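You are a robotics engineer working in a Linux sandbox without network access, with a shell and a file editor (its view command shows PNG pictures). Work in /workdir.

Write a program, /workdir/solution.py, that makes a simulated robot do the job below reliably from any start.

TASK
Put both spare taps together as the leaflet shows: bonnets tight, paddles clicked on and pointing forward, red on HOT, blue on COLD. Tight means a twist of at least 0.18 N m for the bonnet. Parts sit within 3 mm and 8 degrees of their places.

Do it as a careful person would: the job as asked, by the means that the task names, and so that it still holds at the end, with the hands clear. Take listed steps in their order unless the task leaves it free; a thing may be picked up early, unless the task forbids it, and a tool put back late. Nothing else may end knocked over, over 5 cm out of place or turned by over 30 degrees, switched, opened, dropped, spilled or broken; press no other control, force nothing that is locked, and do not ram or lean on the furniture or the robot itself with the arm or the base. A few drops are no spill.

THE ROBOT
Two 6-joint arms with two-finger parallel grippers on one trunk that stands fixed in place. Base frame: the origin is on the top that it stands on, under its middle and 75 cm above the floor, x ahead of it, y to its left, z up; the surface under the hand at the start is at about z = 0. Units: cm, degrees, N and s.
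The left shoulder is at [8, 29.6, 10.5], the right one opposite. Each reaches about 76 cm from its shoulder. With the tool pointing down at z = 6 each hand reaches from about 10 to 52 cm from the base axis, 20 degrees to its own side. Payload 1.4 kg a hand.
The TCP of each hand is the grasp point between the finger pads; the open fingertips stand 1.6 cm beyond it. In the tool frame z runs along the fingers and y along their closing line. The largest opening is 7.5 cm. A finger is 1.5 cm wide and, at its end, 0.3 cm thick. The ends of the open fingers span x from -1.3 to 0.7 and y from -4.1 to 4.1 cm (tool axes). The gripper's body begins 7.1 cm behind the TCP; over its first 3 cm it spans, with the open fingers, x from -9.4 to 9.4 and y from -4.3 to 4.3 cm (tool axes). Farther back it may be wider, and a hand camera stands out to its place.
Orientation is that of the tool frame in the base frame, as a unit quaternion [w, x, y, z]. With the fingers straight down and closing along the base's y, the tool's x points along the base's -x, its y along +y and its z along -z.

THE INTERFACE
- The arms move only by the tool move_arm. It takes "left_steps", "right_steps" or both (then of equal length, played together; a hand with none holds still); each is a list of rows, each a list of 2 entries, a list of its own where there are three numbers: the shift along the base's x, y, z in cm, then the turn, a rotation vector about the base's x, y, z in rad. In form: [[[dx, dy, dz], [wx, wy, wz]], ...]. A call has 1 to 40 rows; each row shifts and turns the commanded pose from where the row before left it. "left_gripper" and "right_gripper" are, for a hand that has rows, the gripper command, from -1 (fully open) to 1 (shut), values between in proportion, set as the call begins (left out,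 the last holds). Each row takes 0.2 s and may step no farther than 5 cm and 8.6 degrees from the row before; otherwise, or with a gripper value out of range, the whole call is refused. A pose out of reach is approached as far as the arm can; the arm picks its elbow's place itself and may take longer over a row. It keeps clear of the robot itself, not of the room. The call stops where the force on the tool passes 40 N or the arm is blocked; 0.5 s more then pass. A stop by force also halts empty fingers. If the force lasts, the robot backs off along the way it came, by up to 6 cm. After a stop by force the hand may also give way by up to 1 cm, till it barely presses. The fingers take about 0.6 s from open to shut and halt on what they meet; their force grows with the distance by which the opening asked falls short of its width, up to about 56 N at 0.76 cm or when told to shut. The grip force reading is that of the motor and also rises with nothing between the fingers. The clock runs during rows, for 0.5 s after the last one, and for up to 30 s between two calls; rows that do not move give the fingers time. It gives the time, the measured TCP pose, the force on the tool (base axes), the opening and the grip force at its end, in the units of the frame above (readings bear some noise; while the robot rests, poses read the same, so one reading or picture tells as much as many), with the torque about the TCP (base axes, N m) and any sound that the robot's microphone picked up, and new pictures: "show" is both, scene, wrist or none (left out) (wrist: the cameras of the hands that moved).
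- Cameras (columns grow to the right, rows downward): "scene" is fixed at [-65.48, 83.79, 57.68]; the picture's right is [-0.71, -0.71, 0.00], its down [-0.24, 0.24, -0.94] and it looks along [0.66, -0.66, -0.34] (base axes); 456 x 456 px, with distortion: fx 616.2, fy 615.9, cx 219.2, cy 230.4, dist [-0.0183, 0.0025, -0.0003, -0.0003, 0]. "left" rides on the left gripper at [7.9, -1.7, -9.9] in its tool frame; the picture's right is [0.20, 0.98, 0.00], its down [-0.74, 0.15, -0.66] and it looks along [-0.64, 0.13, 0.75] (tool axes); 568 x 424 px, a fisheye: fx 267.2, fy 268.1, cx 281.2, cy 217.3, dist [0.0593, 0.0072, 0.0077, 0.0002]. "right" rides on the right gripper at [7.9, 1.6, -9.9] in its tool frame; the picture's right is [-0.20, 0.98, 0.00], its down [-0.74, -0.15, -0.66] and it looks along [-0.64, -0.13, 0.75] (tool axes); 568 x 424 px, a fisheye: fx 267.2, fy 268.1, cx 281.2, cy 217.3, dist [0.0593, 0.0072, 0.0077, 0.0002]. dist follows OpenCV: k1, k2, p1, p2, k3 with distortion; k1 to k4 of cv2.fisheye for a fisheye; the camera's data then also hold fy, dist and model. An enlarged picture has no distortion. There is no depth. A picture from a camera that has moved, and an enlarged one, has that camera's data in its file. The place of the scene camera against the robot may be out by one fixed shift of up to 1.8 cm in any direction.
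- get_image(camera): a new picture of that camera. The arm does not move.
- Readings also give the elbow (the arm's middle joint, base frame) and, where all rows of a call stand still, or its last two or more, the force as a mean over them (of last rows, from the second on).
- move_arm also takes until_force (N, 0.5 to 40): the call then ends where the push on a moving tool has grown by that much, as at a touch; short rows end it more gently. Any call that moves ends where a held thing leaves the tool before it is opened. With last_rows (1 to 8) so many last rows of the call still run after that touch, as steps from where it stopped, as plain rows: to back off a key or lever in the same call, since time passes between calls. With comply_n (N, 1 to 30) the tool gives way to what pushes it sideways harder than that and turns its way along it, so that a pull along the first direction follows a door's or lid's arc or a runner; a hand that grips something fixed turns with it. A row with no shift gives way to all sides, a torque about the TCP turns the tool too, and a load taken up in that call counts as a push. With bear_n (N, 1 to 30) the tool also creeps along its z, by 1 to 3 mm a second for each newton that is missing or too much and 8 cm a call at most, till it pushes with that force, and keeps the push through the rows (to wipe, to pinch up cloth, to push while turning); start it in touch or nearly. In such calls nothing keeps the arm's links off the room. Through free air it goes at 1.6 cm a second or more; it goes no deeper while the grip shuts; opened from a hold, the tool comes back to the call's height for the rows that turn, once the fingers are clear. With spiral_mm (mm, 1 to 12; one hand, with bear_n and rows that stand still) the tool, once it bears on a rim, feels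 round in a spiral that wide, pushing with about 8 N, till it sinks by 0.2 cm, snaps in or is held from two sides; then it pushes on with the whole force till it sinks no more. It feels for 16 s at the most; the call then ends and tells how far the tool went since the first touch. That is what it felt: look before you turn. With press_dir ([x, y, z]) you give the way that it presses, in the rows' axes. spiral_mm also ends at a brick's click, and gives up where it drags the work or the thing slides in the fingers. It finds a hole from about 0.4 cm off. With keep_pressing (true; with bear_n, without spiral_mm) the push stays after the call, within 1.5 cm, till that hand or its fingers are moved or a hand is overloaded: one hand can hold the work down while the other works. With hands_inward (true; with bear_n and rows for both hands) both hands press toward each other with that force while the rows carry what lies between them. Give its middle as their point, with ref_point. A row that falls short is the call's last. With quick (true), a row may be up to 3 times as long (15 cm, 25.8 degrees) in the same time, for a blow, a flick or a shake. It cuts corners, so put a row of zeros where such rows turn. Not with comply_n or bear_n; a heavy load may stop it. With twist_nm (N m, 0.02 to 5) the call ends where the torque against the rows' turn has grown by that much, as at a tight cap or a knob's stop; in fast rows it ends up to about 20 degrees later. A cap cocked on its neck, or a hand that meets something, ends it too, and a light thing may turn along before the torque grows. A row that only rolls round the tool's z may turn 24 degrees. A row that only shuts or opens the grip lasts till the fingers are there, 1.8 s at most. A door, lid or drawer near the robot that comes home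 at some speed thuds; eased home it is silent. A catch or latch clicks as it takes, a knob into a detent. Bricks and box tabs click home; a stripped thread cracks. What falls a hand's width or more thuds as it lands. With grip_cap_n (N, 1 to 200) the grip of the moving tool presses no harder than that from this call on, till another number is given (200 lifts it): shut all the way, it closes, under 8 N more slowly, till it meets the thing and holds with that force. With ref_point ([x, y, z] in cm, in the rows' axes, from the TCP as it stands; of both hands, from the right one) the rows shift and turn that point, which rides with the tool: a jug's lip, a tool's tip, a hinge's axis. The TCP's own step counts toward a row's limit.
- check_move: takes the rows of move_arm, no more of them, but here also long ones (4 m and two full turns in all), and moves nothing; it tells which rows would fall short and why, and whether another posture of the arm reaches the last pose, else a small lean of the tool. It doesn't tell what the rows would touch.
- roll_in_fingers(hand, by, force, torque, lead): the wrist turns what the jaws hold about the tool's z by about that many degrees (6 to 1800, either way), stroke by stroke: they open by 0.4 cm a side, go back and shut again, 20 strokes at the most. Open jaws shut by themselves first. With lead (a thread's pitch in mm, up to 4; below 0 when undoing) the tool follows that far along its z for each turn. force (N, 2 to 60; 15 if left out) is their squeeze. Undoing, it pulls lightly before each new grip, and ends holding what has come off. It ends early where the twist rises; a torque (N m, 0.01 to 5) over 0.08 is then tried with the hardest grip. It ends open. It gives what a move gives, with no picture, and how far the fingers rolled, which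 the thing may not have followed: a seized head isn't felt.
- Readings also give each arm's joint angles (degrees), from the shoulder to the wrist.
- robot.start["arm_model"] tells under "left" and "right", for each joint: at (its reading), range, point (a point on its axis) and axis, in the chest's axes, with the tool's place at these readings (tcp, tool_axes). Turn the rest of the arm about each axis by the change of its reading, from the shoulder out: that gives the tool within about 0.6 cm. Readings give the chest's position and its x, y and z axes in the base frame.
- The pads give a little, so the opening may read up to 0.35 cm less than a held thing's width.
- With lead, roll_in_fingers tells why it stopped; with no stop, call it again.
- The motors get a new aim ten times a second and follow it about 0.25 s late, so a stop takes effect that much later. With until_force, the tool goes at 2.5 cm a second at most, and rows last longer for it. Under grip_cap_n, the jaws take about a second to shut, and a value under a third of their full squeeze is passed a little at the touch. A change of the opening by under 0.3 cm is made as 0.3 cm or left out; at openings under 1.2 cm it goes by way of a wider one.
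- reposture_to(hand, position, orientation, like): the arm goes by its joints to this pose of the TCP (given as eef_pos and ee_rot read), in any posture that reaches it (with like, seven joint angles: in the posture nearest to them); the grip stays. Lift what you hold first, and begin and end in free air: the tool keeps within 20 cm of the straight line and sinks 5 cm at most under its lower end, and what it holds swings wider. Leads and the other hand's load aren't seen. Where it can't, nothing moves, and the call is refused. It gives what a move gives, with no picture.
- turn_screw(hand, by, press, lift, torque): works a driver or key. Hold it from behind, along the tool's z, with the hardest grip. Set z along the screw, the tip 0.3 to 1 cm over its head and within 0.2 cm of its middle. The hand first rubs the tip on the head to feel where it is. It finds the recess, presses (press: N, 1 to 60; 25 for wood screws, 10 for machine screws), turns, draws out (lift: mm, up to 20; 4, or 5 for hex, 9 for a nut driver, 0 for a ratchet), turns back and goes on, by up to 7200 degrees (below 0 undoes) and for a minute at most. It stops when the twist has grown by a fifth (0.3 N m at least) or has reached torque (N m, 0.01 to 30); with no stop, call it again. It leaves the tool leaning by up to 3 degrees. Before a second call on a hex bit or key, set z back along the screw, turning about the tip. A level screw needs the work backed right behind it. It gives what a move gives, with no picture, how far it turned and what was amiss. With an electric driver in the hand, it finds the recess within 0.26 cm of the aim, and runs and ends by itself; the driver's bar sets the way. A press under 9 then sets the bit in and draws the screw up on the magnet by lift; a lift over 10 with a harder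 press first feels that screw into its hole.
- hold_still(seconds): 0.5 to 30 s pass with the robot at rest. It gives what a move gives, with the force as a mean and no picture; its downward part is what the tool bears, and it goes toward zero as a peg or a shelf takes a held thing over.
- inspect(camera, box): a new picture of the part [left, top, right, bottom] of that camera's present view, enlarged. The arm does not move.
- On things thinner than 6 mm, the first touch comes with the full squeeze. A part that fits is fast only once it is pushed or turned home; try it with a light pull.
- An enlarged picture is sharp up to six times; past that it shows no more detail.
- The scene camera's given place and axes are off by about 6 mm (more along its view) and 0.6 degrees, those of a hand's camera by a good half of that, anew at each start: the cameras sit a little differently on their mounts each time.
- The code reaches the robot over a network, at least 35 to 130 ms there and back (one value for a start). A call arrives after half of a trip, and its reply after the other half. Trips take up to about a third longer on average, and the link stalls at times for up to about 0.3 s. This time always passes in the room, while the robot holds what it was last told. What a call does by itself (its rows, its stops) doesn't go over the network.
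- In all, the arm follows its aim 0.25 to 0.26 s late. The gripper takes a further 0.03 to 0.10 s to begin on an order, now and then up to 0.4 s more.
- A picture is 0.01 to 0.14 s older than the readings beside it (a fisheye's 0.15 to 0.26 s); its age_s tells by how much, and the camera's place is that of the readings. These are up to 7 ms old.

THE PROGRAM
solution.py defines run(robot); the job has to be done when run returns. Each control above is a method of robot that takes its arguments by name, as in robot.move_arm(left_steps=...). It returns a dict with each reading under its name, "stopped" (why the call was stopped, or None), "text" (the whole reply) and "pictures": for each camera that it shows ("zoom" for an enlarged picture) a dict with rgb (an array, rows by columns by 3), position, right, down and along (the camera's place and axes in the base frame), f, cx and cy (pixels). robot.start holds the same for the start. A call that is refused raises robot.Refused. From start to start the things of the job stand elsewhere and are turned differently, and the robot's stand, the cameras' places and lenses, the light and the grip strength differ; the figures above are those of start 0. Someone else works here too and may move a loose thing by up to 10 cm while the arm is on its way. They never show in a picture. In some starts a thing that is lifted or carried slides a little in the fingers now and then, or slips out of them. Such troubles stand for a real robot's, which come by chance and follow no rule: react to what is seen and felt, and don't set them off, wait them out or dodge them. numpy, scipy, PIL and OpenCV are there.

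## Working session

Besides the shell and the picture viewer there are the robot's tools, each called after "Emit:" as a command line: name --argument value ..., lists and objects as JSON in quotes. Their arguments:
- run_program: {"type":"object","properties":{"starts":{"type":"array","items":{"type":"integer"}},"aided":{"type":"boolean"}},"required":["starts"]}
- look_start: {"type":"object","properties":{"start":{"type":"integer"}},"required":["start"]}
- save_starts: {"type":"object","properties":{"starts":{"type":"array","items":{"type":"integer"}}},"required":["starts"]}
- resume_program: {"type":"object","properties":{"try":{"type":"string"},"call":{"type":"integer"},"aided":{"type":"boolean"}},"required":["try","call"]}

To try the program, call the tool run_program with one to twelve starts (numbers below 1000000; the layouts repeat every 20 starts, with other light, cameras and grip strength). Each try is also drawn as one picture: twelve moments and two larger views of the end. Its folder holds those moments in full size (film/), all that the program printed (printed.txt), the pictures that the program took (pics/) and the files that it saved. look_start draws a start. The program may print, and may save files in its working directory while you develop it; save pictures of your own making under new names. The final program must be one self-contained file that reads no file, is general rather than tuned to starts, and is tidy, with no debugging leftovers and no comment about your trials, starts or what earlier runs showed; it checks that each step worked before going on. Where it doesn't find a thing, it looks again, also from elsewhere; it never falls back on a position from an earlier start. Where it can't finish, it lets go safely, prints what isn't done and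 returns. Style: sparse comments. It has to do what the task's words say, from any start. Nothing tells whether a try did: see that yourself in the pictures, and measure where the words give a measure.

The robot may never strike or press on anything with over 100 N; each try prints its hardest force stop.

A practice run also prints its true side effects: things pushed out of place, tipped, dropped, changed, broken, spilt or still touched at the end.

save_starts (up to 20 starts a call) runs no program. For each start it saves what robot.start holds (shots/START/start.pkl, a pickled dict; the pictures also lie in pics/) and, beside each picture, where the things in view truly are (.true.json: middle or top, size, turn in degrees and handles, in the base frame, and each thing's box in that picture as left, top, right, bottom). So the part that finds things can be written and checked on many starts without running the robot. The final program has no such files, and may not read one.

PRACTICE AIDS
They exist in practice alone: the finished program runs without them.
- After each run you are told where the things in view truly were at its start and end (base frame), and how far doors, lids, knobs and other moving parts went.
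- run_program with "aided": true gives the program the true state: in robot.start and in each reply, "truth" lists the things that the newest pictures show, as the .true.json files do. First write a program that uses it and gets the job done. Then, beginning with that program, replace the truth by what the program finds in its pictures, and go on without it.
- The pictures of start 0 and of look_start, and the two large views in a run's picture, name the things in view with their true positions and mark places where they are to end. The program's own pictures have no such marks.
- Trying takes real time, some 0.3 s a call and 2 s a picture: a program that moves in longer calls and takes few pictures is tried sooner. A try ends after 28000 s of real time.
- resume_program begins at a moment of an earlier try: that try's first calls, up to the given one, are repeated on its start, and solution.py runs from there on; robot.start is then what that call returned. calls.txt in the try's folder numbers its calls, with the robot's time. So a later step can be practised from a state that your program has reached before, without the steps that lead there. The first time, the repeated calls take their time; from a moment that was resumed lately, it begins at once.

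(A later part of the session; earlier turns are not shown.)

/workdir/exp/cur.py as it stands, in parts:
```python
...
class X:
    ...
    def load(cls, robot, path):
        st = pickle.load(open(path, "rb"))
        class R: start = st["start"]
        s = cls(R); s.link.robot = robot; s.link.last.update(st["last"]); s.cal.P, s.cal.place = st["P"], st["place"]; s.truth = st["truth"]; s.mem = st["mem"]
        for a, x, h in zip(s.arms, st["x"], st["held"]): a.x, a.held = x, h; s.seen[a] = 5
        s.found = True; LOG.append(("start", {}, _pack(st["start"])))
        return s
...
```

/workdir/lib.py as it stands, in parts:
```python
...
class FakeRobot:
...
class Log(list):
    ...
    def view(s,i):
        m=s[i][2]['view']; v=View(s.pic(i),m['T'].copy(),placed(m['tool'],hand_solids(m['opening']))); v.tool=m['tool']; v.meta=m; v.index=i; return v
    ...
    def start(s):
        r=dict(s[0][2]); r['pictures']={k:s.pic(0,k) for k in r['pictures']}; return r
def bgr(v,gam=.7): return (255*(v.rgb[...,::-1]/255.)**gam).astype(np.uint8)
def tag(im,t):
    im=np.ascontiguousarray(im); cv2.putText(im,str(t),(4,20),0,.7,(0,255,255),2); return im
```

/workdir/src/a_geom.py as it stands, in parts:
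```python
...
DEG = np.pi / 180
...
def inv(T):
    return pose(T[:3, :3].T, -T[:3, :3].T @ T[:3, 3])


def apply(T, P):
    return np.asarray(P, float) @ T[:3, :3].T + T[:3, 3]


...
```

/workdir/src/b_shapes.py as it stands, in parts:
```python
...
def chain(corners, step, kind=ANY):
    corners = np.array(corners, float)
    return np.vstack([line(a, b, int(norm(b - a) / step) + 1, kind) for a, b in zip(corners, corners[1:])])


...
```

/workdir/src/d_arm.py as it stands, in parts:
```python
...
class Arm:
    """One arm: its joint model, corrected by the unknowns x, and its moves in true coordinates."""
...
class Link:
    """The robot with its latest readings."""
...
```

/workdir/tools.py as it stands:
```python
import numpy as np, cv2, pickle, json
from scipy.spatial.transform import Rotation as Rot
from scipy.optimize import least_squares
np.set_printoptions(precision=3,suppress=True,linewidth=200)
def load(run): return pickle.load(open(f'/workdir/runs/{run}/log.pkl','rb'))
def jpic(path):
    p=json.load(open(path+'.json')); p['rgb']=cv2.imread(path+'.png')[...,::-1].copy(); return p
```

View /workdir/v/a.png

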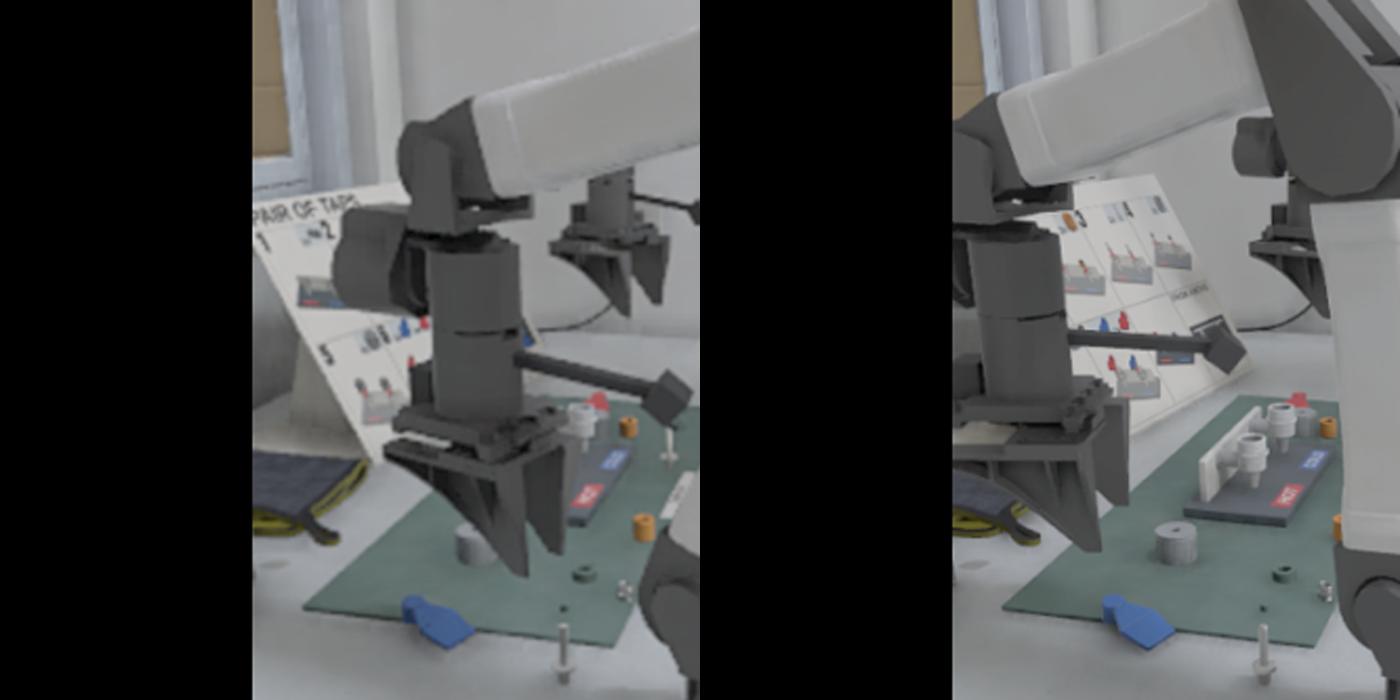

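```bash
cd /workdir; cat > lay.py <<'E'
import json,pickle,glob
import numpy as np
def layout(s):
    th={}
    for c in ['scene','left','right']:
        for t in json.load(open(f'/workdir/shots/{s}/pics/000_{c}.true.json'))['things']:
            th[(t['name'],tuple(t['centre']))]=t
    return list(th.values())
if __name__=='__main__':
    for s in range(20):
        L=layout(s); h=[t for t in L if t['name']=='tap holder'][0]['centre']
        o=f'{s:2d} hy={h[1]:.0f} '
        for n,k in (('seal cup','C'),('valve stem','V'),('spring','S'),('bonnet','B'),('red paddle','R'),('blue paddle','U')):
            o+=k+':'+' '.join(f"({t['centre'][0]:.0f},{t['centre'][1]:.0f}"+(f" y{t['yaw']-90:.0f}" if 'paddle' in n else '')+(f" t{t['tilt']}" if t['tilt'] else '')+")" for t in L if t['name']==n)+' '
        print(o)
    print(sorted({t['name'] for s in range(20) for t in layout(s)}))
    print(layout(2)[0])
E
python3 lay.py; ls runs; ls runs/015_start24 runs/008_start1; cat runs/015_start24/printed.txt | head -40
```

```text
 0 hy=2 C:(18,-1) (24,-17) V:(17,34) (17,-16) S:(27,32 t90) (18,3) B:(33,17) (30,-13) R:(30,-22 y-102) U:(32,29 y-13) 
 1 hy=2 C:(18,10) (17,-15) V:(16,22) (20,-9) S:(25,23) (19,5) B:(30,17) (33,-14) R:(26,-24 y-28) U:(30,32 y-199 t7) 
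 2 hy=-8 C:(20,3) (33,-34) V:(17,24) (27,-34) S:(19,19) B:(29,10) (31,-26) R:(19,-10 y-236) U:(34,21 y89 t7) 
 3 hy=-8 C:(18,-7) (17,3) V:(40,24) (22,-21) S:(24,13) (31,-28) B:(32,9) (32,-22) R:(28,-33 y-65) U:(22,27 y13) 
 4 hy=-8 C:(18,3) (26,-23) V:(18,26) S:(17,14) (22,-29) B:(31,10) (30,-23) R:(32,-32 y-265) U:(30,22 y-203 t7) 
 5 hy=2 C:(25,17) (21,17) V:(23,27) (28,-17) S:(35,26) (16,-19) B:(30,20) (30,-13) R:(19,-13 y-64) U:(20,38 y63) 
 6 hy=-8 C:(20,9) (18,-9) V:(22,26) (18,-22) S:(16,16) (24,-24) B:(30,9) (33,-26) R:(20,-30 y-180) U:(26,29 y-90) 
 7 hy=2 C:(17,8) (23,-14) V:(33,36) (19,-23) S:(17,37) (17,2) B:(29,17) (30,-13) R:(31,-19 y17) U:(27,25 y86) 
 8 hy=-8 C:(28,-22) (23,-25) V:(22,16) (26,-30) S:(24,20) (20,-30) B:(32,10) (32,-25) R:(19,-15 y-259) U:(30,20 y-112 t5) 
 9 hy=-8 C:(26,-24) (21,-14) V:(34,20) (22,-25) S:(24,14) B:(34,10) (30,-23) R:(32,-32 y-20) U:(15,16 y-269 t7) 
10 hy=2 C:(20,10) (21,1) V:(25,25) (22,-21) S:(35,28) (17,-13) B:(29,16) (30,-13) R:(30,-24 y-108) U:(28,34 y-237 t5) 
11 hy=2 C:(18,-15) (24,-23) V:(17,30) (31,-23) S:(32,26) (20,-9) B:(34,18) (30,-13) R:(19,-23 y-87) U:(26,26 y-171) 
12 hy=-13 C:(18,4) (20,-38) V:(25,21) (24,-34) S:(39,20) (26,-31) B:(29,3) (32,-28) R:(29,-38 y-62) U:(26,12 y-262) 
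13 hy=-8 C:(19,-4) (26,6) V:(17,13) (23,-29) S:(27,14) B:(33,7) (30,-23) R:(28,-30 y-69) U:(30,19 y-262 t5) 
14 hy=-23 C:(20,-17) V:(26,15) (24,-42) S:(27,3) B:(30,-8) (34,-41) R:(32,-46 y-180) U:(18,9 y3) 
15 hy=-23 C:(19,-21) (26,-47) V:(25,1) (20,-33) S:(30,14) (25,-41) B:(28,-9) (30,-40) R:(32,-46 y-180) U:(22,13 y78) 
16 hy=2 C:(17,2) (19,-7) V:(27,28) (19,-23) S:(34,29) (18,-15) B:(28,16) (31,-12) R:(27,-19 y-107) U:(21,33 y-244 t6) 
17 hy=-8 C:(21,-1) (17,4) V:(18,22) (21,-18) S:(32,18) (24,-22) B:(30,7) (30,-22) R:(27,-31 y-148) U:(26,19 y-78) 
18 hy=12 C:(17,22) (20,18) V:(25,33) (20,-12) S:(16,45) B:(29,26) (29,-6) R:(32,-12 y-180) U:(33,42 y69 t7) 
19 hy=-8 C:(21,-7) (17,-2) V:(32,15) (21,-3) S:(18,15) (17,-33) B:(32,10) (33,-22) R:(30,-33 y78) U:(15,25 y70) 
['blue cold water paddle', 'blue paddle', 'bonnet', 'dispenser plug', 'drip tray', 'drip tray grille', 'grey and yellow cloth', 'leaflet', 'red hot water paddle', 'red paddle', 'seal cup', 'spring', 'tap holder', 'tap kit board', 'valve stem', 'water dispenser']
{'name': 'seal cup', 'centre': [19.8, 2.9, 1.5], 'size': [1.9, 1.9, 2.0], 'yaw': -84.0, 'tilt': 0, 'foot_top_z': [0.5, 2.5]}
002_start1
003_start15
004_start0
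005_start0
005_start1
006_start4
007_start4
008_start1
008_start4
009_start24
010_start24
011_start24
012_start24
013_start24
014_start24
015_start24
runs/008_start1:
calls.txt
film
film.png
log.pkl
pics
printed.txt
solution.py

runs/015_start24:
calls.txt
film
film.png
log.pkl
paddle.pkl
pics
printed.txt
solution.py
turned 9.321041648066158 [([28.3, -3.0, 7.3], 29.0, 0)] stopped in row 6 (right hand): the torque grew by the amount asked; the commanded pose is now the measured one
turned 5.847469363623183 [([28.3, -3.0, 7.3], 23.0, 0)] stopped in row 4 (right hand): the torque grew by the amount asked; the commanded pose is now the measured one
right holder 0.91 [-0.151  0.717 -1.012] [-0.142  0.311  0.076] [28.72  -7.649 -0.023]
red paddle 9 [ 31.822 -33.809   0.505] 0.92 in hand [ 0.417 -0.451 10.863]
red paddle 3.0 [ 31.761 -33.75    0.473] 0.93 in hand [ 0.086 -0.12   4.972]
red paddle 0 [ 31.775 -33.765   0.51 ] 0.88 in hand [ 0.007 -0.075  1.834]
grip right t 307.7 [ 31.9   -33.791   2.347] lean [0.138 0.141] F [0.1, 0.0, 0.5] M [0.03, 0.0, -0.04] open 1.68 42.4 None
   held [ 0.134 -0.017  1.662] [1.31  0.336] 0.88
right holder 0.91 [-0.757 -0.936  0.076] [ 0.293 -0.24   0.253] [28.708 -7.657 -0.023]
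bonnet [28.633 -2.545  6.222] 0.7591726728134881
stem [28.668 -2.507  5.734] 0.9081953781064745
checkpoint paddle time 320.5 calls 32
down right t 321.9 [28.883 -2.53  11.949] lean [-0.958  0.797] F [0.4, 0.2, 0.4] M [-0.03, 0.02, -0.03] open 1.68 42.0 None
      part at [28.721 -2.524 10.289]
[([26.2, -2.8, 11.1], -90.0, 1)]
down right t 323.0 [28.861 -2.561 11.7  ] lean [-1.071  0.686] F [1.0, 1.6, 0.9] M [0.01, -0.01, -0.01] open 1.68 42.7 None
      part at [28.696 -2.558 10.041]
[([26.2, -2.9, 10.8], -90.0, 1)]
down right t 324.2 [28.817 -2.617 11.488] lean [-1.188  0.58 ] F [0.7, 1.7, 0.8] M [-0.04, 0.0, -0.01] open 1.68 41.9 None
      part at [28.649 -2.617  9.829]
[([26.2, -2.9, 10.6], -90.0, 0)]
down right t 325.5 [28.843 -2.631 11.127] lean [-0.961  0.695] F [0.2, 0.1, -0.2] M [0.01, 0.01, -0.01] open 1.68 42.5 None
      part at [28.682 -2.628  9.467]
[([26.2, -2.9, 10.2], -90.0, 1)]
down right t 326.7 [28.855 -2.585 10.964] lean [-0.954  0.689] F [-0.3, -2.2, 0.4] M [0.01, -0.01, 0.01] open 1.68 42.1 None
      part at [28.694 -2.583  9.304]
[([26.3, -2.9, 10.1], -90.0, 1)]
down right t 327.9 [28.784 -2.595 10.679] lean [-1.068  0.579] F [0.4, 0.3, 0.4] M [0.01, -0.02, 0.03] open 1.68 42.1 None
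      part at [28.619 -2.595  9.02 ]
[([26.2, -2.9, 9.8], -90.0, 1)]
down right t 329.1 [28.823 -2.607 10.528] lean [-1.067  0.578] F [0.3, -0.4, 0.6] M [0.0, 0.04, 0.03] open 1.68 42.0 None
      part at [28.658 -2.608  8.869]
[([26.2, -2.9, 9.6], -90.0, 1)]
down right t 330.2 [28.811 -2.639 10.437] lean [-1.063  0.693] F [1.5, 0.5, 7.1] M [-0.12, 0.0, 0.01] open 1.68 42.1 None
      part at [28.647 -2.636  8.778]
[([26.2, -2.9, 9.6], -91.0, 1)]
down right t 331.4 [28.776 -2.624 10.369] lean [-1.173  1.163] F [2.1, 0.4, 11.3] M [-0.1, 0.03, 0.01] open 1.68 42.3 None
      part at [28.608 -2.607  8.71 ]
[([26.2, -2.9, 9.6], -91.0, 1)]
down right t 332.6 [28.757 -2.621 10.233] lean [-1.289  1.052] F [1.5, 0.5, 13.1] M [-0.2, 0.0, -0.02] open 1.68 42.2 None
```

```bash
cd /workdir; cat shz.py sh.py mt.py; rm -f v/a.png; python3 - <<'E'
from lib import *
L=Log('008_start4')
ims=[tag(cv2.resize(bgr(L.view(i)),(448,448)),i) for i in (7,8,11,12,19,20,23,24,27,28,35,36)]
print(L.view(7).rgb.shape, L.view(7).f)
cv2.imwrite('v/a.png',np.vstack([np.hstack(ims[i:i+4]) for i in (0,4,8)]))
E
```

```text
from lib import *
import sys
# shz.py RUN NCOL WIDTH python-slice-or-list over zoom views
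L=Log(sys.argv[1]); ii=[i for i in L.views() if L[i][0]=='inspect']; sel=[]
for a in sys.argv[4:]:
    r=eval(f'ii[{a}]'); sel+=r if isinstance(r,list) else [r]
print(sel); mont([tag(bgr(L.view(i)),i) for i in sel],'v/a.png',int(sys.argv[2]),int(sys.argv[3]))
from lib import *
import sys
# sh.py RUN NCOL WIDTH idx...
L=Log(sys.argv[1]); ims=[]
for i in sys.argv[4:]:
    p=L.pic(int(i)); ims.append(tag((255*(p['rgb'][...,::-1]/255.)**.7).astype(np.uint8),i))
mont(ims,'v/a.png',int(sys.argv[2]),int(sys.argv[3]))
import cv2,glob,numpy as np,sys
def mont(fs,out,n=3,w=600,h=None):
    h=h or w
    ims=[]
    for x in fs:
        im=cv2.imread(x) if isinstance(x,str) else x
        s=min(w/im.shape[1],h/im.shape[0]); im=cv2.resize(im,None,fx=s,fy=s,interpolation=cv2.INTER_AREA if s<1 else cv2.INTER_CUBIC)[:h,:w]
        o=np.zeros((h,w,3),np.uint8); o[:im.shape[0],:im.shape[1]]=im
        if isinstance(x,str): cv2.putText(o,x.split('/')[-1][:-4],(3,14),0,0.5,(0,255,255),1)
        ims.append(o)
    while len(ims)%n: ims.append(ims[0]*0)
    cv2.imwrite(out,np.vstack([np.hstack(ims[i:i+n]) for i in range(0,len(ims),n)]))
if __name__=='__main__':
    mont(sys.argv[3:],'v/a.png',int(sys.argv[1]),int(sys.argv[2]))
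(568, 568, 3) [521.8 521.8]
```

View /workdir/v/a.png

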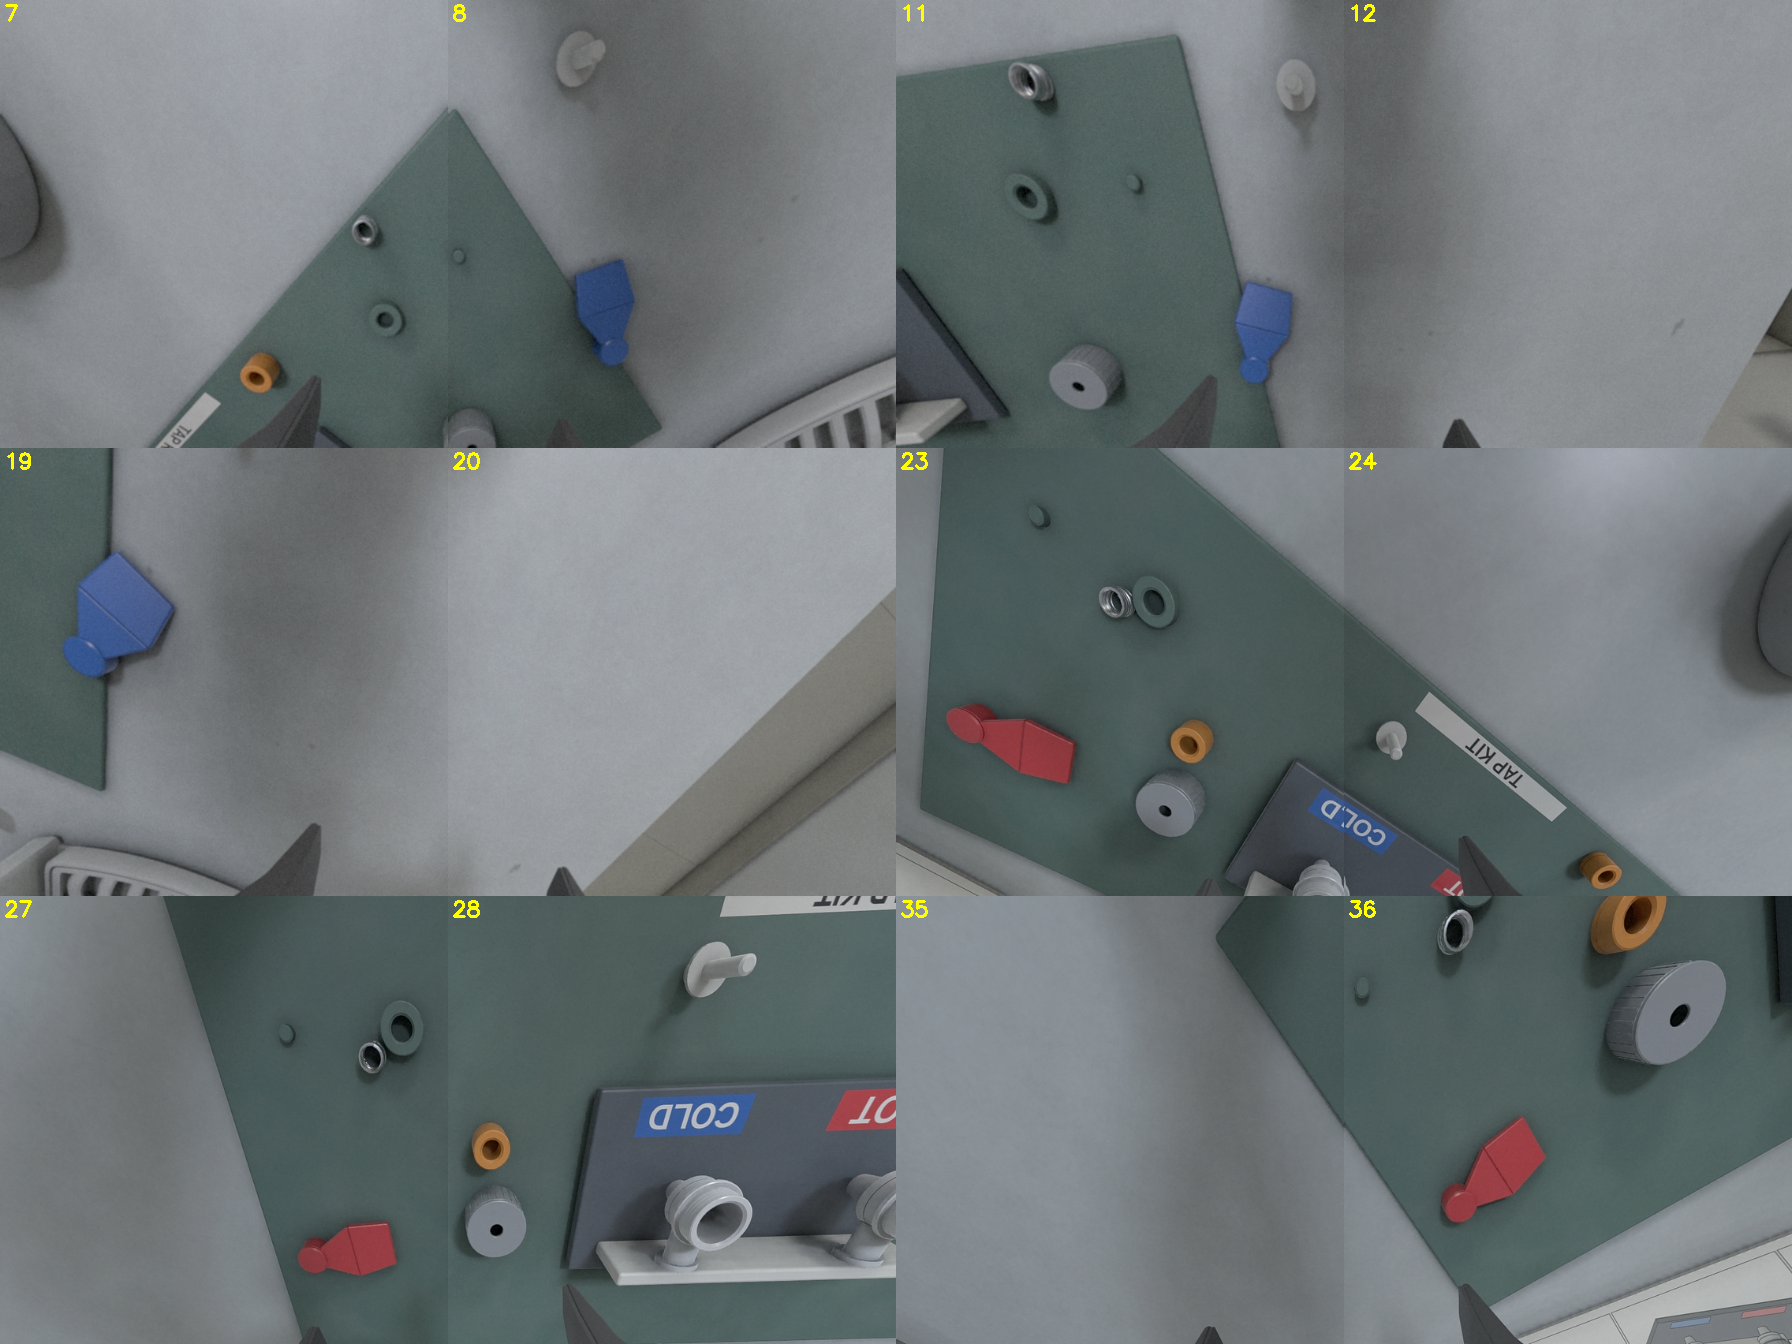

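```bash
cd /workdir; python3 - <<'E'
from lib import *
from lay import layout
np.set_printoptions(precision=2,suppress=True,linewidth=200)
st=pickle.load(open('shots/4/start.pkl','rb'))
lk=Link(FakeRobot(st)); a=Arm(lk,'left')
T,ax,pt=a.chain(a.joints); print(T[:3,3],a.joints/DEG); print(ax); print(pt); print(a.range/DEG); print(apply(inv(T),pt))
for s in (1,4,12,14,18):
    for t in layout(s):
        if t['name'] in ('water dispenser','leaflet','grey and yellow cloth','drip tray','dispenser plug','red hot water paddle','blue cold water paddle','tap kit board'): print(s,t['name'],t['centre'],t['size'],t['yaw'],t['tilt'],t['foot_top_z'])
for s in range(20):
    st=pickle.load(open(f'shots/{s}/start.pkl','rb')); print(s,st['left_eef_pos'],st['right_eef_pos'],st['chest position'], st['pictures']['left']['rgb'].shape, st['pictures']['left']['f'])
print([k for k in st])
E
grep -n "heard\|stopped" runs/015_start24/printed.txt | head; sed -n 40,70p runs/015_start24/printed.txt
```

```text
[29.36 37.64 12.88] [-15.5   3.3 100.3  76.3  89.9 -15.1]
[[ 0.    0.   -1.  ]
 [-0.27  0.96  0.  ]
 [-0.27  0.96  0.  ]
 [-0.27  0.96 -0.  ]
 [ 0.96  0.27  0.  ]
 [-0.    0.    1.  ]]
[[ 6.01 30.01  6.4 ]
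 [ 7.94 30.54 10.49]
 [ 9.4  30.95 36.85]
 [33.7  37.69 36.92]
 [37.52 38.75 29.53]
 [33.73 37.69 25.99]]
[[-148.  173.]
 [ -88.  118.]
 [   2.  175.]
 [ -88.   88.]
 [   2.  178.]
 [-118.  118.]]
[[ 23.41  -7.46   6.44]
 [ 21.47  -6.95   2.35]
 [ 19.95  -6.58 -24.01]
 [ -4.4   -0.01 -24.03]
 [ -8.21   1.03 -16.63]
 [ -4.4    0.   -13.1 ]]
1:turned 9.321041648066158 [([28.3, -3.0, 7.3], 29.0, 0)] stopped in row 6 (right hand): the torque grew by the amount asked; the commanded pose is now the measured one
2:turned 5.847469363623183 [([28.3, -3.0, 7.3], 23.0, 0)] stopped in row 4 (right hand): the torque grew by the amount asked; the commanded pose is now the measured one
42:       heard: snap
down right t 332.6 [28.757 -2.621 10.233] lean [-1.289  1.052] F [1.5, 0.5, 13.1] M [-0.2, 0.0, -0.02] open 1.68 42.2 None
      part at [28.586 -2.607  8.575]
       heard: snap
[([26.2, -3.0, 9.5], -91.0, 1)]
up right t 333.8 [28.783 -2.632 10.299] lean [-1.289  1.169] F [1.9, 0.9, 7.0] M [-0.29, 0.04, -0.02] open 1.68 42.4 None
      part at [28.611 -2.614  8.641]
[([26.2, -3.0, 9.5], -91.0, 1)] [([28.3, -3.0, 7.7], -120.0, 0)]
up right t 335.0 [28.777 -2.612 10.341] lean [-1.29   1.052] F [-2.2, -0.9, -0.4] M [-0.01, 0.02, -0.04] open 1.68 42.1 None
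      part at [28.606 -2.598  8.683]
[([26.2, -3.0, 9.5], -91.0, 1)] [([28.3, -3.0, 7.7], -120.0, 0)]
up right t 336.2 [28.76  -2.652 10.428] lean [-1.174  0.93 ] F [-1.2, -0.6, -6.6] M [-0.21, 0.12, -0.04] open 1.68 42.5 None
      part at [28.592 -2.642  8.769]
[([26.2, -3.0, 9.5], -91.0, 0)] [([28.3, -3.0, 7.7], -120.0, 0)]
up right t 337.4 [28.815 -2.625 10.479] lean [-1.297  0.352] F [-2.1, -1.7, -11.9] M [0.11, 0.08, -0.09] open 1.68 42.2 None
      part at [28.643 -2.631  8.82 ]
[([26.3, -2.9, 9.5], -91.0, 0)] [([28.3, -3.0, 7.7], -120.0, 0)]
real 178 cpu 3 calls 53Traceback (most recent call last):
  File "<stdin>", line 9, in <module>
KeyError: 'size'
```

```bash
cd /workdir; python3 - <<'E'
from lib import *
from lay import layout
for s in (1,4,12,14,18):
    for t in layout(s):
        if t['name'] in ('water dispenser','leaflet','grey and yellow cloth','drip tray','dispenser plug','red hot water paddle'): print(s,{k:v for k,v in t.items()})
for s in range(0,20,2):
    st=pickle.load(open(f'shots/{s}/start.pkl','rb')); print(s,st['left_eef_pos'],st['right_eef_pos'],st['chest position'], st['pictures']['left']['rgb'].shape, st['pictures']['left']['f'])
print([k for k in st])
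E
```

```text
1 {'name': 'leaflet', 'centre': [59.9, -22.1, 13.3], 'size': [42.0, 19.3, 26.5], 'yaw': -95.0, 'tilt': 0, 'foot_top_z': [0.0, 26.5], 'box': [153, 188, 595, 492]}
1 {'name': 'red hot water paddle', 'centre': [45.4, 45.1, 20.0], 'handles': [[43.7, 45.1, 19.8]], 'moves': 'turns', 'axis': [-0.04, -1.0, 0.0], 'pivot': [48.4, 44.9, 20.8], 'now': -0.0, 'shut_open': [0.0, 20.0]}
4 {'name': 'leaflet', 'centre': [55.6, -30.6, 13.3], 'size': [42.0, 19.3, 26.5], 'yaw': -99.0, 'tilt': 0, 'foot_top_z': [0.0, 26.5], 'box': [20, 190, 582, 494]}
4 {'name': 'drip tray', 'centre': [48.2, 30.2, 1.9], 'size': [22.7, 7.4, 2.3], 'yaw': -92.0, 'tilt': 0, 'foot_top_z': [0.7, 3.0]}
4 {'name': 'water dispenser', 'centre': [59.0, 29.7, 19.3], 'size': [28.2, 29.1, 38.5], 'yaw': -92.0, 'tilt': 0, 'foot_top_z': [0.0, 38.5], 'box': [535, 154, 614, 370]}
12 {'name': 'red hot water paddle', 'centre': [45.4, 30.1, 20.0], 'handles': [[43.7, 30.1, 19.8]], 'moves': 'turns', 'axis': [-0.04, -1.0, 0.0], 'pivot': [48.4, 29.9, 20.8], 'now': -0.0, 'shut_open': [0.0, 20.0]}
12 {'name': 'leaflet', 'centre': [55.7, -44.5, 13.3], 'size': [42.0, 19.3, 26.5], 'yaw': -94.0, 'tilt': 0, 'foot_top_z': [0.0, 26.5], 'box': [-6, 174, 435, 484]}
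14 {'name': 'red hot water paddle', 'centre': [45.4, 20.1, 20.0], 'handles': [[43.7, 20.1, 19.8]], 'moves': 'turns', 'axis': [-0.04, -1.0, 0.0], 'pivot': [48.4, 19.9, 20.8], 'now': -0.0, 'shut_open': [0.0, 20.0]}
14 {'name': 'drip tray', 'centre': [48.2, 15.2, 1.9], 'size': [22.7, 7.4, 2.3], 'yaw': -92.0, 'tilt': 0, 'foot_top_z': [0.7, 3.0], 'box': [577, 112, 613, 160]}
14 {'name': 'grey and yellow cloth', 'centre': [57.3, -12.7, 1.1], 'corners': [[65.0, -19.8, 1.1], [66.8, -6.2, 0.9], [44.2, -5.5, 0.3], [48.8, -20.5, 1.6]], 'top_z': 2.8, 'own_corners': [[49.1, -6.0, 0.3], [44.2, -5.5, 0.3], [55.0, -2.2, 0.3], [48.2, -9.5, 0.8]], 'lies_open': 0.32, 'box': [387, 96, 534, 272]}
14 {'name': 'leaflet', 'centre': [56.1, -52.7, 13.3], 'size': [42.0, 19.3, 26.5], 'yaw': -101.0, 'tilt': 0, 'foot_top_z': [0.0, 26.5], 'box': [-26, 203, 309, 484]}
18 {'name': 'grey and yellow cloth', 'centre': [57.3, 22.3, 1.1], 'corners': [[65.0, 15.2, 1.1], [66.8, 28.8, 0.9], [44.2, 29.5, 0.3], [48.8, 14.5, 1.6]], 'top_z': 2.8, 'own_corners': [[49.1, 29.0, 0.3], [44.2, 29.5, 0.3], [55.0, 32.8, 0.3], [48.2, 25.5, 0.8]], 'lies_open': 0.32, 'box': [600, 132, 615, 181]}
18 {'name': 'dispenser plug', 'centre': [37.0, -52.5, 18.0], 'size': [3.6, 4.0, 4.3], 'yaw': 180.0, 'tilt': 90, 'foot_top_z': [16.0, 20.0], 'box': [-53, 251, -2, 353]}
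18 {'name': 'leaflet', 'centre': [60.6, -7.9, 13.3], 'size': [42.0, 19.3, 26.5], 'yaw': -89.0, 'tilt': 0, 'foot_top_z': [0.0, 26.5], 'box': [303, 106, 612, 482]}
0 [30.02, 24.18, 13.14] [39.76, -29.75, 13.12] [-0.01, 0.0, 10.49] (424, 568, 3) 267.2
2 [29.34, 37.6, 13.13] [39.81, -29.75, 13.13] [0.0, -0.01, 10.5] (424, 568, 3) 267.2
4 [29.34, 37.63, 12.91] [39.95, -29.73, 13.06] [0.01, 0.01, 10.49] (424, 568, 3) 267.2
6 [29.36, 37.57, 13.14] [39.8, -29.78, 13.12] [-0.0, 0.02, 10.52] (424, 568, 3) 267.2
8 [29.31, 37.56, 13.65] [39.69, -29.73, 13.19] [-0.01, 0.01, 10.49] (424, 568, 3) 267.2
10 [30.16, 24.15, 13.23] [39.78, -29.75, 13.15] [-0.0, 0.0, 10.5] (424, 568, 3) 267.2
12 [29.39, 37.63, 13.13] [39.89, -29.73, 13.1] [0.01, 0.0, 10.49] (424, 568, 3) 267.2
14 [30.69, 29.76, 13.17] [39.85, -29.77, 13.12] [-0.01, 0.0, 10.52] (424, 568, 3) 267.2
16 [29.98, 24.18, 13.15] [39.81, -29.78, 13.1] [-0.02, -0.01, 10.51] (424, 568, 3) 267.2
18 [38.97, 21.87, 13.31] [39.72, -29.72, 13.16] [0.01, 0.0, 10.51] (424, 568, 3) 267.2
['stopped', 'text', 'time_s', 'left_eef_pos', 'left_ee_rot', 'left_contact_force', 'left_wrist_torque', 'left_opening', 'left_finger_force', 'left_joint angles', 'left_elbow', 'right_eef_pos', 'right_ee_rot', 'right_contact_force', 'right_wrist_torque', 'right_opening', 'right_finger_force', 'right_joint angles', 'right_elbow', 'chest position', 'chest axes', 'pictures', 'arm_model']
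```

```bash
cd /workdir; python3 - <<'E'
import pickle,glob,re
seen=set()
for f in sorted(glob.glob('runs/*/log.pkl')):
    try: L=pickle.load(open(f,'rb'))
    except Exception as e: print(f,e); continue
    for e in L:
        try: r=e[2]; t=r.get('text','')
        except Exception: continue
        ls=[l for l in t.split('\n') if not re.match(r'(left|right)[_ ]|time_s|chest',l) and l.strip()]
        for l in ls+[str(r.get('stopped'))]:
            k=re.sub(r'[-\d.]+','#',l)[:70]
            if k not in seen: seen.add(k); print(f[5:16],e[0],'|',l[:330])
E
grep -h -i "short" runs/00[4-8]*/printed.txt | cut -c1-400 | sort | uniq | head -8
```

```text
005_start0/ start | None
005_start0/ inspect | 5.16 times; it has an f, cx and cy of its own
008_start1/ get_image | taken
008_start4/ move_arm | the left forearm leant on something, up to 27 N
008_start4/ move_arm | heard: thud
008_start4/ move_arm | stops so far: 1
008_start4/ move_arm | stopped in row 15 (left hand): the arm was blocked (forearm on something outside); the commanded pose is now the measured one
009_start24 check_move | every row is in reach
011_start24 move_arm | stopped in row 1 (right hand): the force on the tool changed by as much as was asked; the commanded pose now lies on the row's line, as far along as the tool got
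013_start24 move_arm | stopped in row 10 (right hand): the torque grew by the amount asked; the commanded pose is now the measured one
014_start24 move_arm | stopped in row 23 (right hand): the held thing left the tool; the commanded pose is now the measured one
015_start24 move_arm | heard: snap
left hand out of reach, approached as far as the arm can: row 3 (row 3: joint 4 at its end (1 is at the shoulder); short by 0.6 cm and 0.0 degrees)
```

```bash
cd /workdir; cat exp/e3_.py exp/e4_.py exp/e5_.py; cat runs/011_start24/printed.txt | cut -c1-220 | tail -32; cat runs/012_start24/printed.txt | cut -c1-260; cat runs/013_start24/printed.txt | cut -c1-200 | head -34
```

```text
def run(robot):
    x = X(robot); x.fingers(); a = x.arms[1]
    x.go(x.arms[0], x.at(x.arms[0], 0, 20, 14))
    for c in ((10, 21, 16.5), (45, 21, 16.5), (30, 24, 14, 40), (55, 25, 14, -45), (10, 22, 12, 40)):
        x.go(a, x.at(a, *c)); x.learn(a)
    x.pick(a, "seal cup", CUP, (25.9, -23.4), 2.75, 10, 4.0, yaw=-30 * DEG)
    tap = x.aim(a, CUP, "HOT", RIM, 45 * DEG); x.mem["tap"] = tap; x.save("cup")
    for k in range(5):
        x.do(a, "down", a.rows(a.line(shifted(a.pose, -0.28 * UP))), rest=3)
    a.zoom(apply(tap, (0, 0, 7.5)), 2.2)
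    x.do(a, "open", [], opening=3.2, rest=5); a.held = None
    x.do(a, "up", a.rows(a.line(shifted(a.pose, 2 * UP)))); a.zoom(apply(tap, (0, 0, 7.0)), 2.2)
    x.save("cupin")
def run(robot):
    x = X.load(robot, "/workdir/runs/010_start24/cupin.pkl"); a = x.arms[1]
    x.pick(a, "valve stem", STEM, (19.3, -14.5), 4.3, 15, 3.5, yaw=-20 * DEG)
    tap = x.aim(a, STEM, "HOT", RIM - 0.4, 45 * DEG, hs=(3, .7, .7, .7))
    x.do(a, "down", a.rows(a.line(shifted(a.pose, -1.4 * UP))), until_force=4)
    x.do(a, "down", a.rows(a.line(shifted(a.pose, -1.0 * UP))), until_force=4)
    a.zoom(apply(tap, (0, 0, 7.8)), 2.2)
    x.do(a, "open", [], opening=3.2, rest=5); a.held = None
    x.do(a, "up", a.rows(a.line(shifted(a.pose, 2.5 * UP)))); a.zoom(apply(tap, (0, 0, 7.8)), 2.2)
    x.save("stemin")
    x.pick(a, "spring", SPRING, (22, -29), 2.15, 8, 3.5, yaw=-20 * DEG)
    tap = x.aim(a, SPRING, "HOT", 10.0, 45 * DEG, blocks=placed(pose(p=(0, 0, 5.6)), STEM.solids), hs=(1.5, .3, .3, .3))
    x.do(a, "down", a.rows(a.line(shifted(a.pose, -2.9 * UP))), until_force=4)
    a.zoom(apply(tap, (0, 0, 7.8)), 2.2)
    x.do(a, "open", [], opening=3.2, rest=5); a.held = None
    x.do(a, "up", a.rows(a.line(shifted(a.pose, 3.5 * UP)))); a.zoom(apply(tap, (0, 0, 7.8)), 2.2)
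    x.save("springin")
    x.pick(a, "bonnet", BONNET, (30, -23), 2.5, 25, 5.0, yaw=10 * DEG)
    tap = x.aim(a, BONNET, "HOT", 10.0, 110 * DEG, blocks=placed(pose(p=(0, 0, 5.6)), STEM.solids), hs=(1.0, -1.6, -1.6, -1.6))
    x.mem["tap"] = tap; x.save("bonnet")
def run(robot):
    x = X.load(robot, "/workdir/runs/011_start24/bonnet.pkl"); a = x.arms[1]; tap = x.mem["tap"]
    def spin(T, ang, dz=0, n=None):
        n = n or int(abs(ang) / (7 * DEG)) + 1
        return [shifted(tap @ pose(turn(-ang * t * UP)) @ inv(tap) @ T, dz * t * UP) for t in np.arange(1, n + 1) / n]
    def look():
        v = a.zoom(apply(tap, (0, 0, 7.8)), 2.8)
        T, s = x.place_fit(v, BONNET, pose(p=(a.pose @ held)[:3, 3]), 0.5, [.3, .3, .3, .03, .03, 1e-3]); t, s2 = x.place_fit(v, TAP, tap, 0.3, [.5, .5, 0.1, .004, .004, 1e-3], placed(T, BONNET.solids))
        print("   seen", T[:3, 3] - t[:3, 3], T[:2, 2] / DEG, round(s, 2), round(s2, 2))
    held = a.held.copy()
    x.do(a, "back", a.rows(spin(a.pose, -45 * DEG)))
    x.do(a, "down", a.rows(a.line(shifted(a.pose, -0.6 * UP))), until_force=4)
    x.do(a, "down", a.rows(a.line(shifted(a.pose, -2.0 * UP))), until_force=4); look()
    x.do(a, "bear", [], rest=6, bear_n=6); look()
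    for stroke in range(2):
        for k in range(5):
            r = x.do(a, "turn", a.rows(spin(a.pose, 42 * DEG)), bear_n=6, twist_nm=0.25)
            if r["stopped"]: break
        look()
        if r["stopped"]: break
        x.do(a, "open", [], opening=4.4, rest=3); look()
        x.do(a, "back", a.rows(spin(a.pose, -210 * DEG))); a.grip(0, 25); x.state(a, "grip")
    x.save("turned")
open right t 92.1 [28.879 -2.542  9.781] lean [-1.236 -0.725] F [0.1, -0.6, 0.4] M [0.0, 0.03, 0.0] open 3.2 0.2 None
      part at [28.768 -2.643  5.711]
up right t 93.2 [28.857 -2.579 12.163] lean [-1.139 -0.697] F [-1.7, -0.3, -0.8] M [0.0, -0.03, 0.0] open 3.2 0.1 None
checkpoint stemin time 93.2 calls 39
right holder 0.92 [-0.381 -0.464  0.301] [-0.43   0.14  -0.108] [28.81  -7.623 -0.025]
spring 9 [ 22.039 -28.456   0.287] 0.72 in hand [ 0.13   0.537 11.523]
spring 3.0 [ 21.85  -28.389   0.424] 0.59 in hand [ 0.209 -0.007  5.257]
spring 0 [ 21.589 -28.307   0.338] 0.61 in hand [-0.027  0.059  2.426]
grip right t 111.5 [ 21.914 -27.627   2.756] lean [0.404 2.733] F [0.6, -0.5, 25.8] M [0.16, 0.16, 0.01] open 1.16 9.2 None
   held [-0.193 -0.416  2.248] [0.307 3.813] -0.09
right holder 0.89 [ 0.915 -0.199  0.075] [ 0.301  0.011 -0.054] [28.802 -7.627 -0.025]
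   aim 1.5 off [-0.121 -0.242 11.469] lean [0.266 0.412] held [-0.211 -0.354  2.207] tap [28.667 -2.579  0.093] 0.02 0.86
   aim 0.3 off [-0.251  0.047 10.19 ] lean [-0.008 -0.29 ] held [-0.265 -0.174  2.304] tap [28.666 -2.516  0.106] 0.42 0.86
   aim 0.3 off [-0.222  0.285 10.212] lean [0.966 0.364] held [-0.316 -0.031  2.385] tap [28.806 -2.649  0.108] 0.54 0.84
   aim 0.3 off [-0.039 -0.042 10.167] lean [1.136 1.18 ] held [-0.343 -0.033  2.431] tap [28.838 -2.635  0.135] 0.55 0.86
down right t 127.4 [28.633 -2.952  9.874] lean [-0.965  2.907] F [1.2, 0.5, 0.4] M [-0.02, 0.01, 0.02] open 1.16 9.8 None
      part at [28.859 -2.609  7.453]
open right t 129.3 [28.717 -2.97   9.904] lean [-0.908  3.064] F [-0.7, -0.9, -0.2] M [0.0, 0.0, 0.0] open 3.16 0.1 None
      part at [28.946 -2.621  7.484]
up right t 130.5 [28.6   -3.099 13.154] lean [-1.089  2.85 ] F [0.3, 0.6, 0.6] M [0.04, -0.02, 0.01] open 3.16 0.0 None
checkpoint springin time 130.5 calls 76
right holder 0.94 [-0.697  0.03  -0.695] [-0.338  0.026 -0.103] [28.765 -7.643 -0.026]
bonnet 9 [ 29.846 -22.721   0.587] 0.87 in hand [ 0.248  0.134 11.607]
bonnet 3.0 [ 29.715 -22.7     0.646] 0.84 in hand [0.22  0.066 5.431]
bonnet 0 [ 29.737 -22.618   0.692] 0.85 in hand [-0.002  0.098  2.299]
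grip right t 146.6 [ 29.747 -22.716   3.001] lean [0.041 0.165] F [0.3, 0.0, -0.5] M [0.04, 0.0, 0.0] open 3.28 24.7 None
   held [ 0.02  -0.022  2.283] [0.349 0.615] 0.86
right holder 0.93 [-0.23  -0.45   0.396] [ 0.25   0.225 -0.275] [28.705 -7.648 -0.023]
   aim 1.0 off [-0.056  0.124 11.164] lean [ 0.127 -0.397] held [ 0.017 -0.012  2.281] tap [28.541 -2.642  0.068] 0.66 0.77
   aim -1.6 off [0.009 0.001 8.321] lean [0.189 0.188] held [ 0.017 -0.009  2.285] tap [28.546 -2.676  0.092] 0.68 0.78
checkpoint bonnet time 156.7 calls 101
real 260 cpu 7 calls 105
back right t 158.9 [28.573 -2.642 10.669] lean [ 0.307 -0.381] F [2.3, 0.9, 0.5] M [0.0, 0.0, -0.01] open 3.28 25.2 None
      part at [28.605 -2.657  8.385]
down right t 159.7 [28.619 -2.671 10.161] lean [ 0.305 -0.371] F [-0.9, 0.4, -0.5] M [0.0, 0.04, -0.03] open 3.28 24.1 None
      part at [28.65  -2.685  7.877]
down right t 161.1 [28.568 -2.718  9.229] lean [ 0.427 -0.387] F [-0.3, 0.1, -1.0] M [-0.02, -0.01, 0.0] open 3.28 24.6 stopped in row 2 (right hand): the force on the tool changed by as much as was asked; the commanded pose now lies on the row's line, as far 
      part at [28.604 -2.732  6.945]
       stopped in row 2 (right hand): the force on the tool changed by as much as was asked; the commanded pose now lies on the row's line, as far along as the tool got
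   seen [ 0.044 -0.015  6.827] [ 0.508 -0.454] 0.65 0.73
bear right t 163.2 [28.653 -2.785  9.05 ] lean [ 0.757 -0.462] F [-0.3, -0.8, 5.2] M [-0.03, 0.09, -0.02] open 3.28 24.2 None
      part at [28.703 -2.803  6.766]
   seen [0.053 0.022 6.754] [ 0.403 -0.398] 0.65 0.69
turn right t 165.5 [28.656 -2.759  9.041] lean [ 0.423 -0.782] F [-0.9, 0.3, 4.6] M [-0.08, -0.05, 0.03] open 3.26 24.1 None
      part at [28.687 -2.802  6.756]
turn right t 167.5 [28.643 -2.704  9.021] lean [-0.007 -0.462] F [2.0, 3.2, 9.2] M [-0.08, 0.32, 0.04] open 3.26 23.7 None
      part at [28.646 -2.741  6.737]
turn right t 169.5 [28.682 -2.698  8.99 ] lean [-0.614 -0.14 ] F [0.3, 2.1, 9.1] M [-0.14, -0.24, 0.06] open 3.26 23.4 None
      part at [28.648 -2.719  6.706]
turn right t 171.5 [28.662 -2.748  8.947] lean [-0.623  0.327] F [2.0, 1.8, 6.9] M [-0.24, -0.01, 0.02] open 3.24 23.1 None
      part at [28.618 -2.74   6.662]
turn right t 173.5 [28.546 -2.766  8.9  ] lean [-0.577  1.054] F [0.5, 0.7, 5.3] M [-0.34, 0.11, 0.06] open 3.24 23.2 None
      part at [28.506 -2.715  6.616]
   seen [ 0.063 -0.037  6.607] [0.034 0.301] 0.79 0.89
open right t 175.2 [28.534 -2.786  8.836] lean [-0.779  0.907] F [-0.4, -0.4, 0.8] M [0.02, -0.01, 0.01] open 4.44 0.1 None
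      part at [28.486 -2.742  6.552]
   seen [ 0.031 -0.017  6.657] [0.394 0.378] 0.78 0.88
back right t 182.3 [28.441 -2.706  8.559] lean [ 0.352 -0.237] F [0.4, 1.1, 0.1] M [-0.03, 0.03, -0.03] open 4.44 0.2 None
      part at [28.474 -2.715  6.274]
grip right t 184.9 [28.432 -2.721  8.574] lean [ 0.47  -0.267] F [0.8, 0.8, 0.0] M [-0.17, 0.02, -0.04] open 3.24 21.4 None
turn right t 186.9 [28.602 -2.691  8.46 ] lean [ 0.56  -1.002] F [-0.4, 0.9, 5.3] M [-0.02, 0.1, 0.02] open 3.24 21.6 None
      part at [28.639 -2.743  6.176]
turn right t 188.9 [28.654 -2.646  8.413] lean [-0.124 -0.687] F [-0.9, -0.5, 4.8] M [-0.01, -0.01, 0.06] open 3.24 22.1 None
      part at [28.652 -2.692  6.128]
turn right t 190.9 [28.676 -2.646  8.378] lean [-0.44  -0.335] F [1.1, 1.8, 8.1] M [-0.09, -0.03, 0.05] open 3.24 21.6 None
      part at [28.648 -2.676  6.094]
turn right t 192.9 [28.683 -2.722  8.338] lean [-0.613  0.448] F [1.2, -0.9, 4.9] M [-0.11, -0.03, 0.09] open 3.24 21.2 None
      part at [28.64  -2.709  6.054]
turn right t 194.9 [28.564 -2.764  8.29 ] lean [-0.808  0.931] F [0.1, 0.5, 6.5] M [-0.04, -0.2, 0.03] open 3.24 21.9 None
      part at [28.515 -2.718  6.007]
   seen [ 0.195 -0.207  6.288] [-1.209  1.184] 0.55 0.87
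open right t 196.6 [28.498 -2.886  8.088] lean [-0.945  0.62 ] F [0.6, 0.2, 0.4] M [-0.01, -0.02, -0.01] open 4.44 0.1 None
      part at [28.443 -2.853  5.805]
   seen [ 0.151 -0.671  5.855] [0.323 1.971] 0.36 0.56
back right t 203.9 [28.562 -2.379  7.978] lean [ 0.479 -0.277] F [0.7, 1.1, 1.1] M [-0.01, 0.02, -0.02] open 4.44 0.1 None
      part at [28.6   -2.39   5.694]
grip right t 206.4 [28.434 -2.71   8.074] lean [ 0.083 -0.878] F [0.8, -0.1, 0.9] M [0.03, -0.03, -0.03] open 3.24 21.4 None
checkpoint turned time 206.4 calls 26
real 170 cpu 2 calls 27
open right t 208.0 [28.546 -2.506  8.061] lean [ 0.434 -0.377] F [0.7, 0.8, 0.2] M [-0.04, 0.01, -0.03] open 4.44 0.1 None
   seen [ 0.018 -0.03   6.514] [ 0.834 -0.23 ] 0.63 0.66
turn right t 224.1 [28.685 -2.874  8.676] lean [ 0.009 -0.047] F [0.4, -0.1, 1.4] M [-0.11, 0.02, 0.03] open 3.24 22.6 None
   turned 209.58540326024618
open right t 225.5 [28.664 -2.888  8.672] lean [-0.192  0.067] F [-0.6, -0.7, -0.1] M [0.03, -0.01, 0.01] open 4.44 0.0 None
   seen [ 0.01  -0.019  6.358] [ 0.574 -0.136] 0.68 0.6
turn right t 243.1 [28.636 -2.76   8.858] lean [-1.041 -0.002] F [1.6, -0.3, 0.7] M [0.09, -0.13, 0.06] open 3.26 22.7 None
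   turned 209.4627958391146
open right t 244.4 [28.684 -2.654  8.893] lean [-0.824  0.138] F [0.9, -1.2, -0.5] M [-0.03, -0.01, 0.02] open 4.36 0.1 None
   seen [ 0.015 -0.025  6.191] [ 0.537 -0.089] 0.66 0.59
turn right t 264.4 [28.536 -2.684  8.758] lean [-0.636 -0.1  ] F [1.5, 0.6, 5.1] M [-0.24, 0.14, -0.02] open 3.26 22.9 None
   turned 209.42396625966262
open right t 265.8 [28.647 -2.587  8.755] lean [-0.42   0.038] F [0.8, 0.5, 0.5] M [-0.01, -0.01, 0.01] open 4.36 0.1 None
   seen [ 0.329 -0.111  6.053] [ 0.586 -0.19 ] 0.66 0.46
turn right t 279.9 [28.616 -2.758  8.901] lean [-0.452 -1.232] F [0.2, 2.6, 2.8] M [-0.17, -0.04, -0.05] open 3.26 23.9 stopped in row 10 (right hand): the torque grew by the amount asked; the command
       stopped in row 10 (right hand): the torque grew by the amount asked; the commanded pose is now the measured one
   turned 58.869760212139354
checkpoint snug time 279.9 calls 34
more right t 281.1 [28.644 -2.802  8.89 ] lean [-0.402 -1.102] F [0.0, -1.3, 0.2] M [-0.02, 0.03, 0.15] open 3.26 23.8 None
   yaw 92.30823272658886 truth [-85.0, 35.0]
more right t 282.2 [28.652 -2.792  8.89 ] lean [-0.589 -1.212] F [-1.4, -2.0, -0.4] M [0.02, -0.06, 0.26] open 3.26 23.9 None
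   yaw 88.41763575062402 truth [-85.0, 31.0]
more right t 283.4 [28.653 -2.805  8.858] lean [-0.62  -0.936] F [-1.4, -0.5, -0.1] M [-0.09, -0.04, 0.08] open 3.26 24.0 None
   yaw 81.93495213485876 truth [-85.0, 24.0]
more right t 284.6 [28.656 -2.799  8.867] lean [-0.771 -0.868] F [0.2, 1.5, 1.9] M [-0.18, -0.17, 0.03] open 3.26 23.6 None
   yaw 76.72696399521763 truth [-85.0, 19.0]
more right t 285.8 [28.66  -2.79   8.871] lean [-0.971 -1.1  ] F [-1.8, -1.6, 0.0] M [-0.09, -0.16, 0.23] open 3.26 23.6 None
   yaw 72.399543878623 truth [-85.0, 15.0]
more right t 287.1 [28.611 -2.807  8.84 ] lean [-0.981 -0.781] F [0.0, -0.6, 1.5] M [0.0, 0.0, 0.03] open 3.28 24.6 None
   yaw 66.89937514886462 truth [-85.0, 11.0]
more right t 288.2 [28.617 -2.815  8.855] lean [-1.136 -0.829] F [0.3, -0.1, 0.3] M [0.11, 0.04, 0.13] open 3.28 23.5 None
   yaw 61.39994021107755 truth [-85.0, 6.0]
more right t 289.4 [28.578 -2.835  8.823] lean [-1.002 -0.443] F [-1.8, -0.6, 1.1] M [0.01, -0.16, 0.06] open 3.26 24.3 None
   yaw 56.36839792170933 truth [-85.0, 1.0]
```

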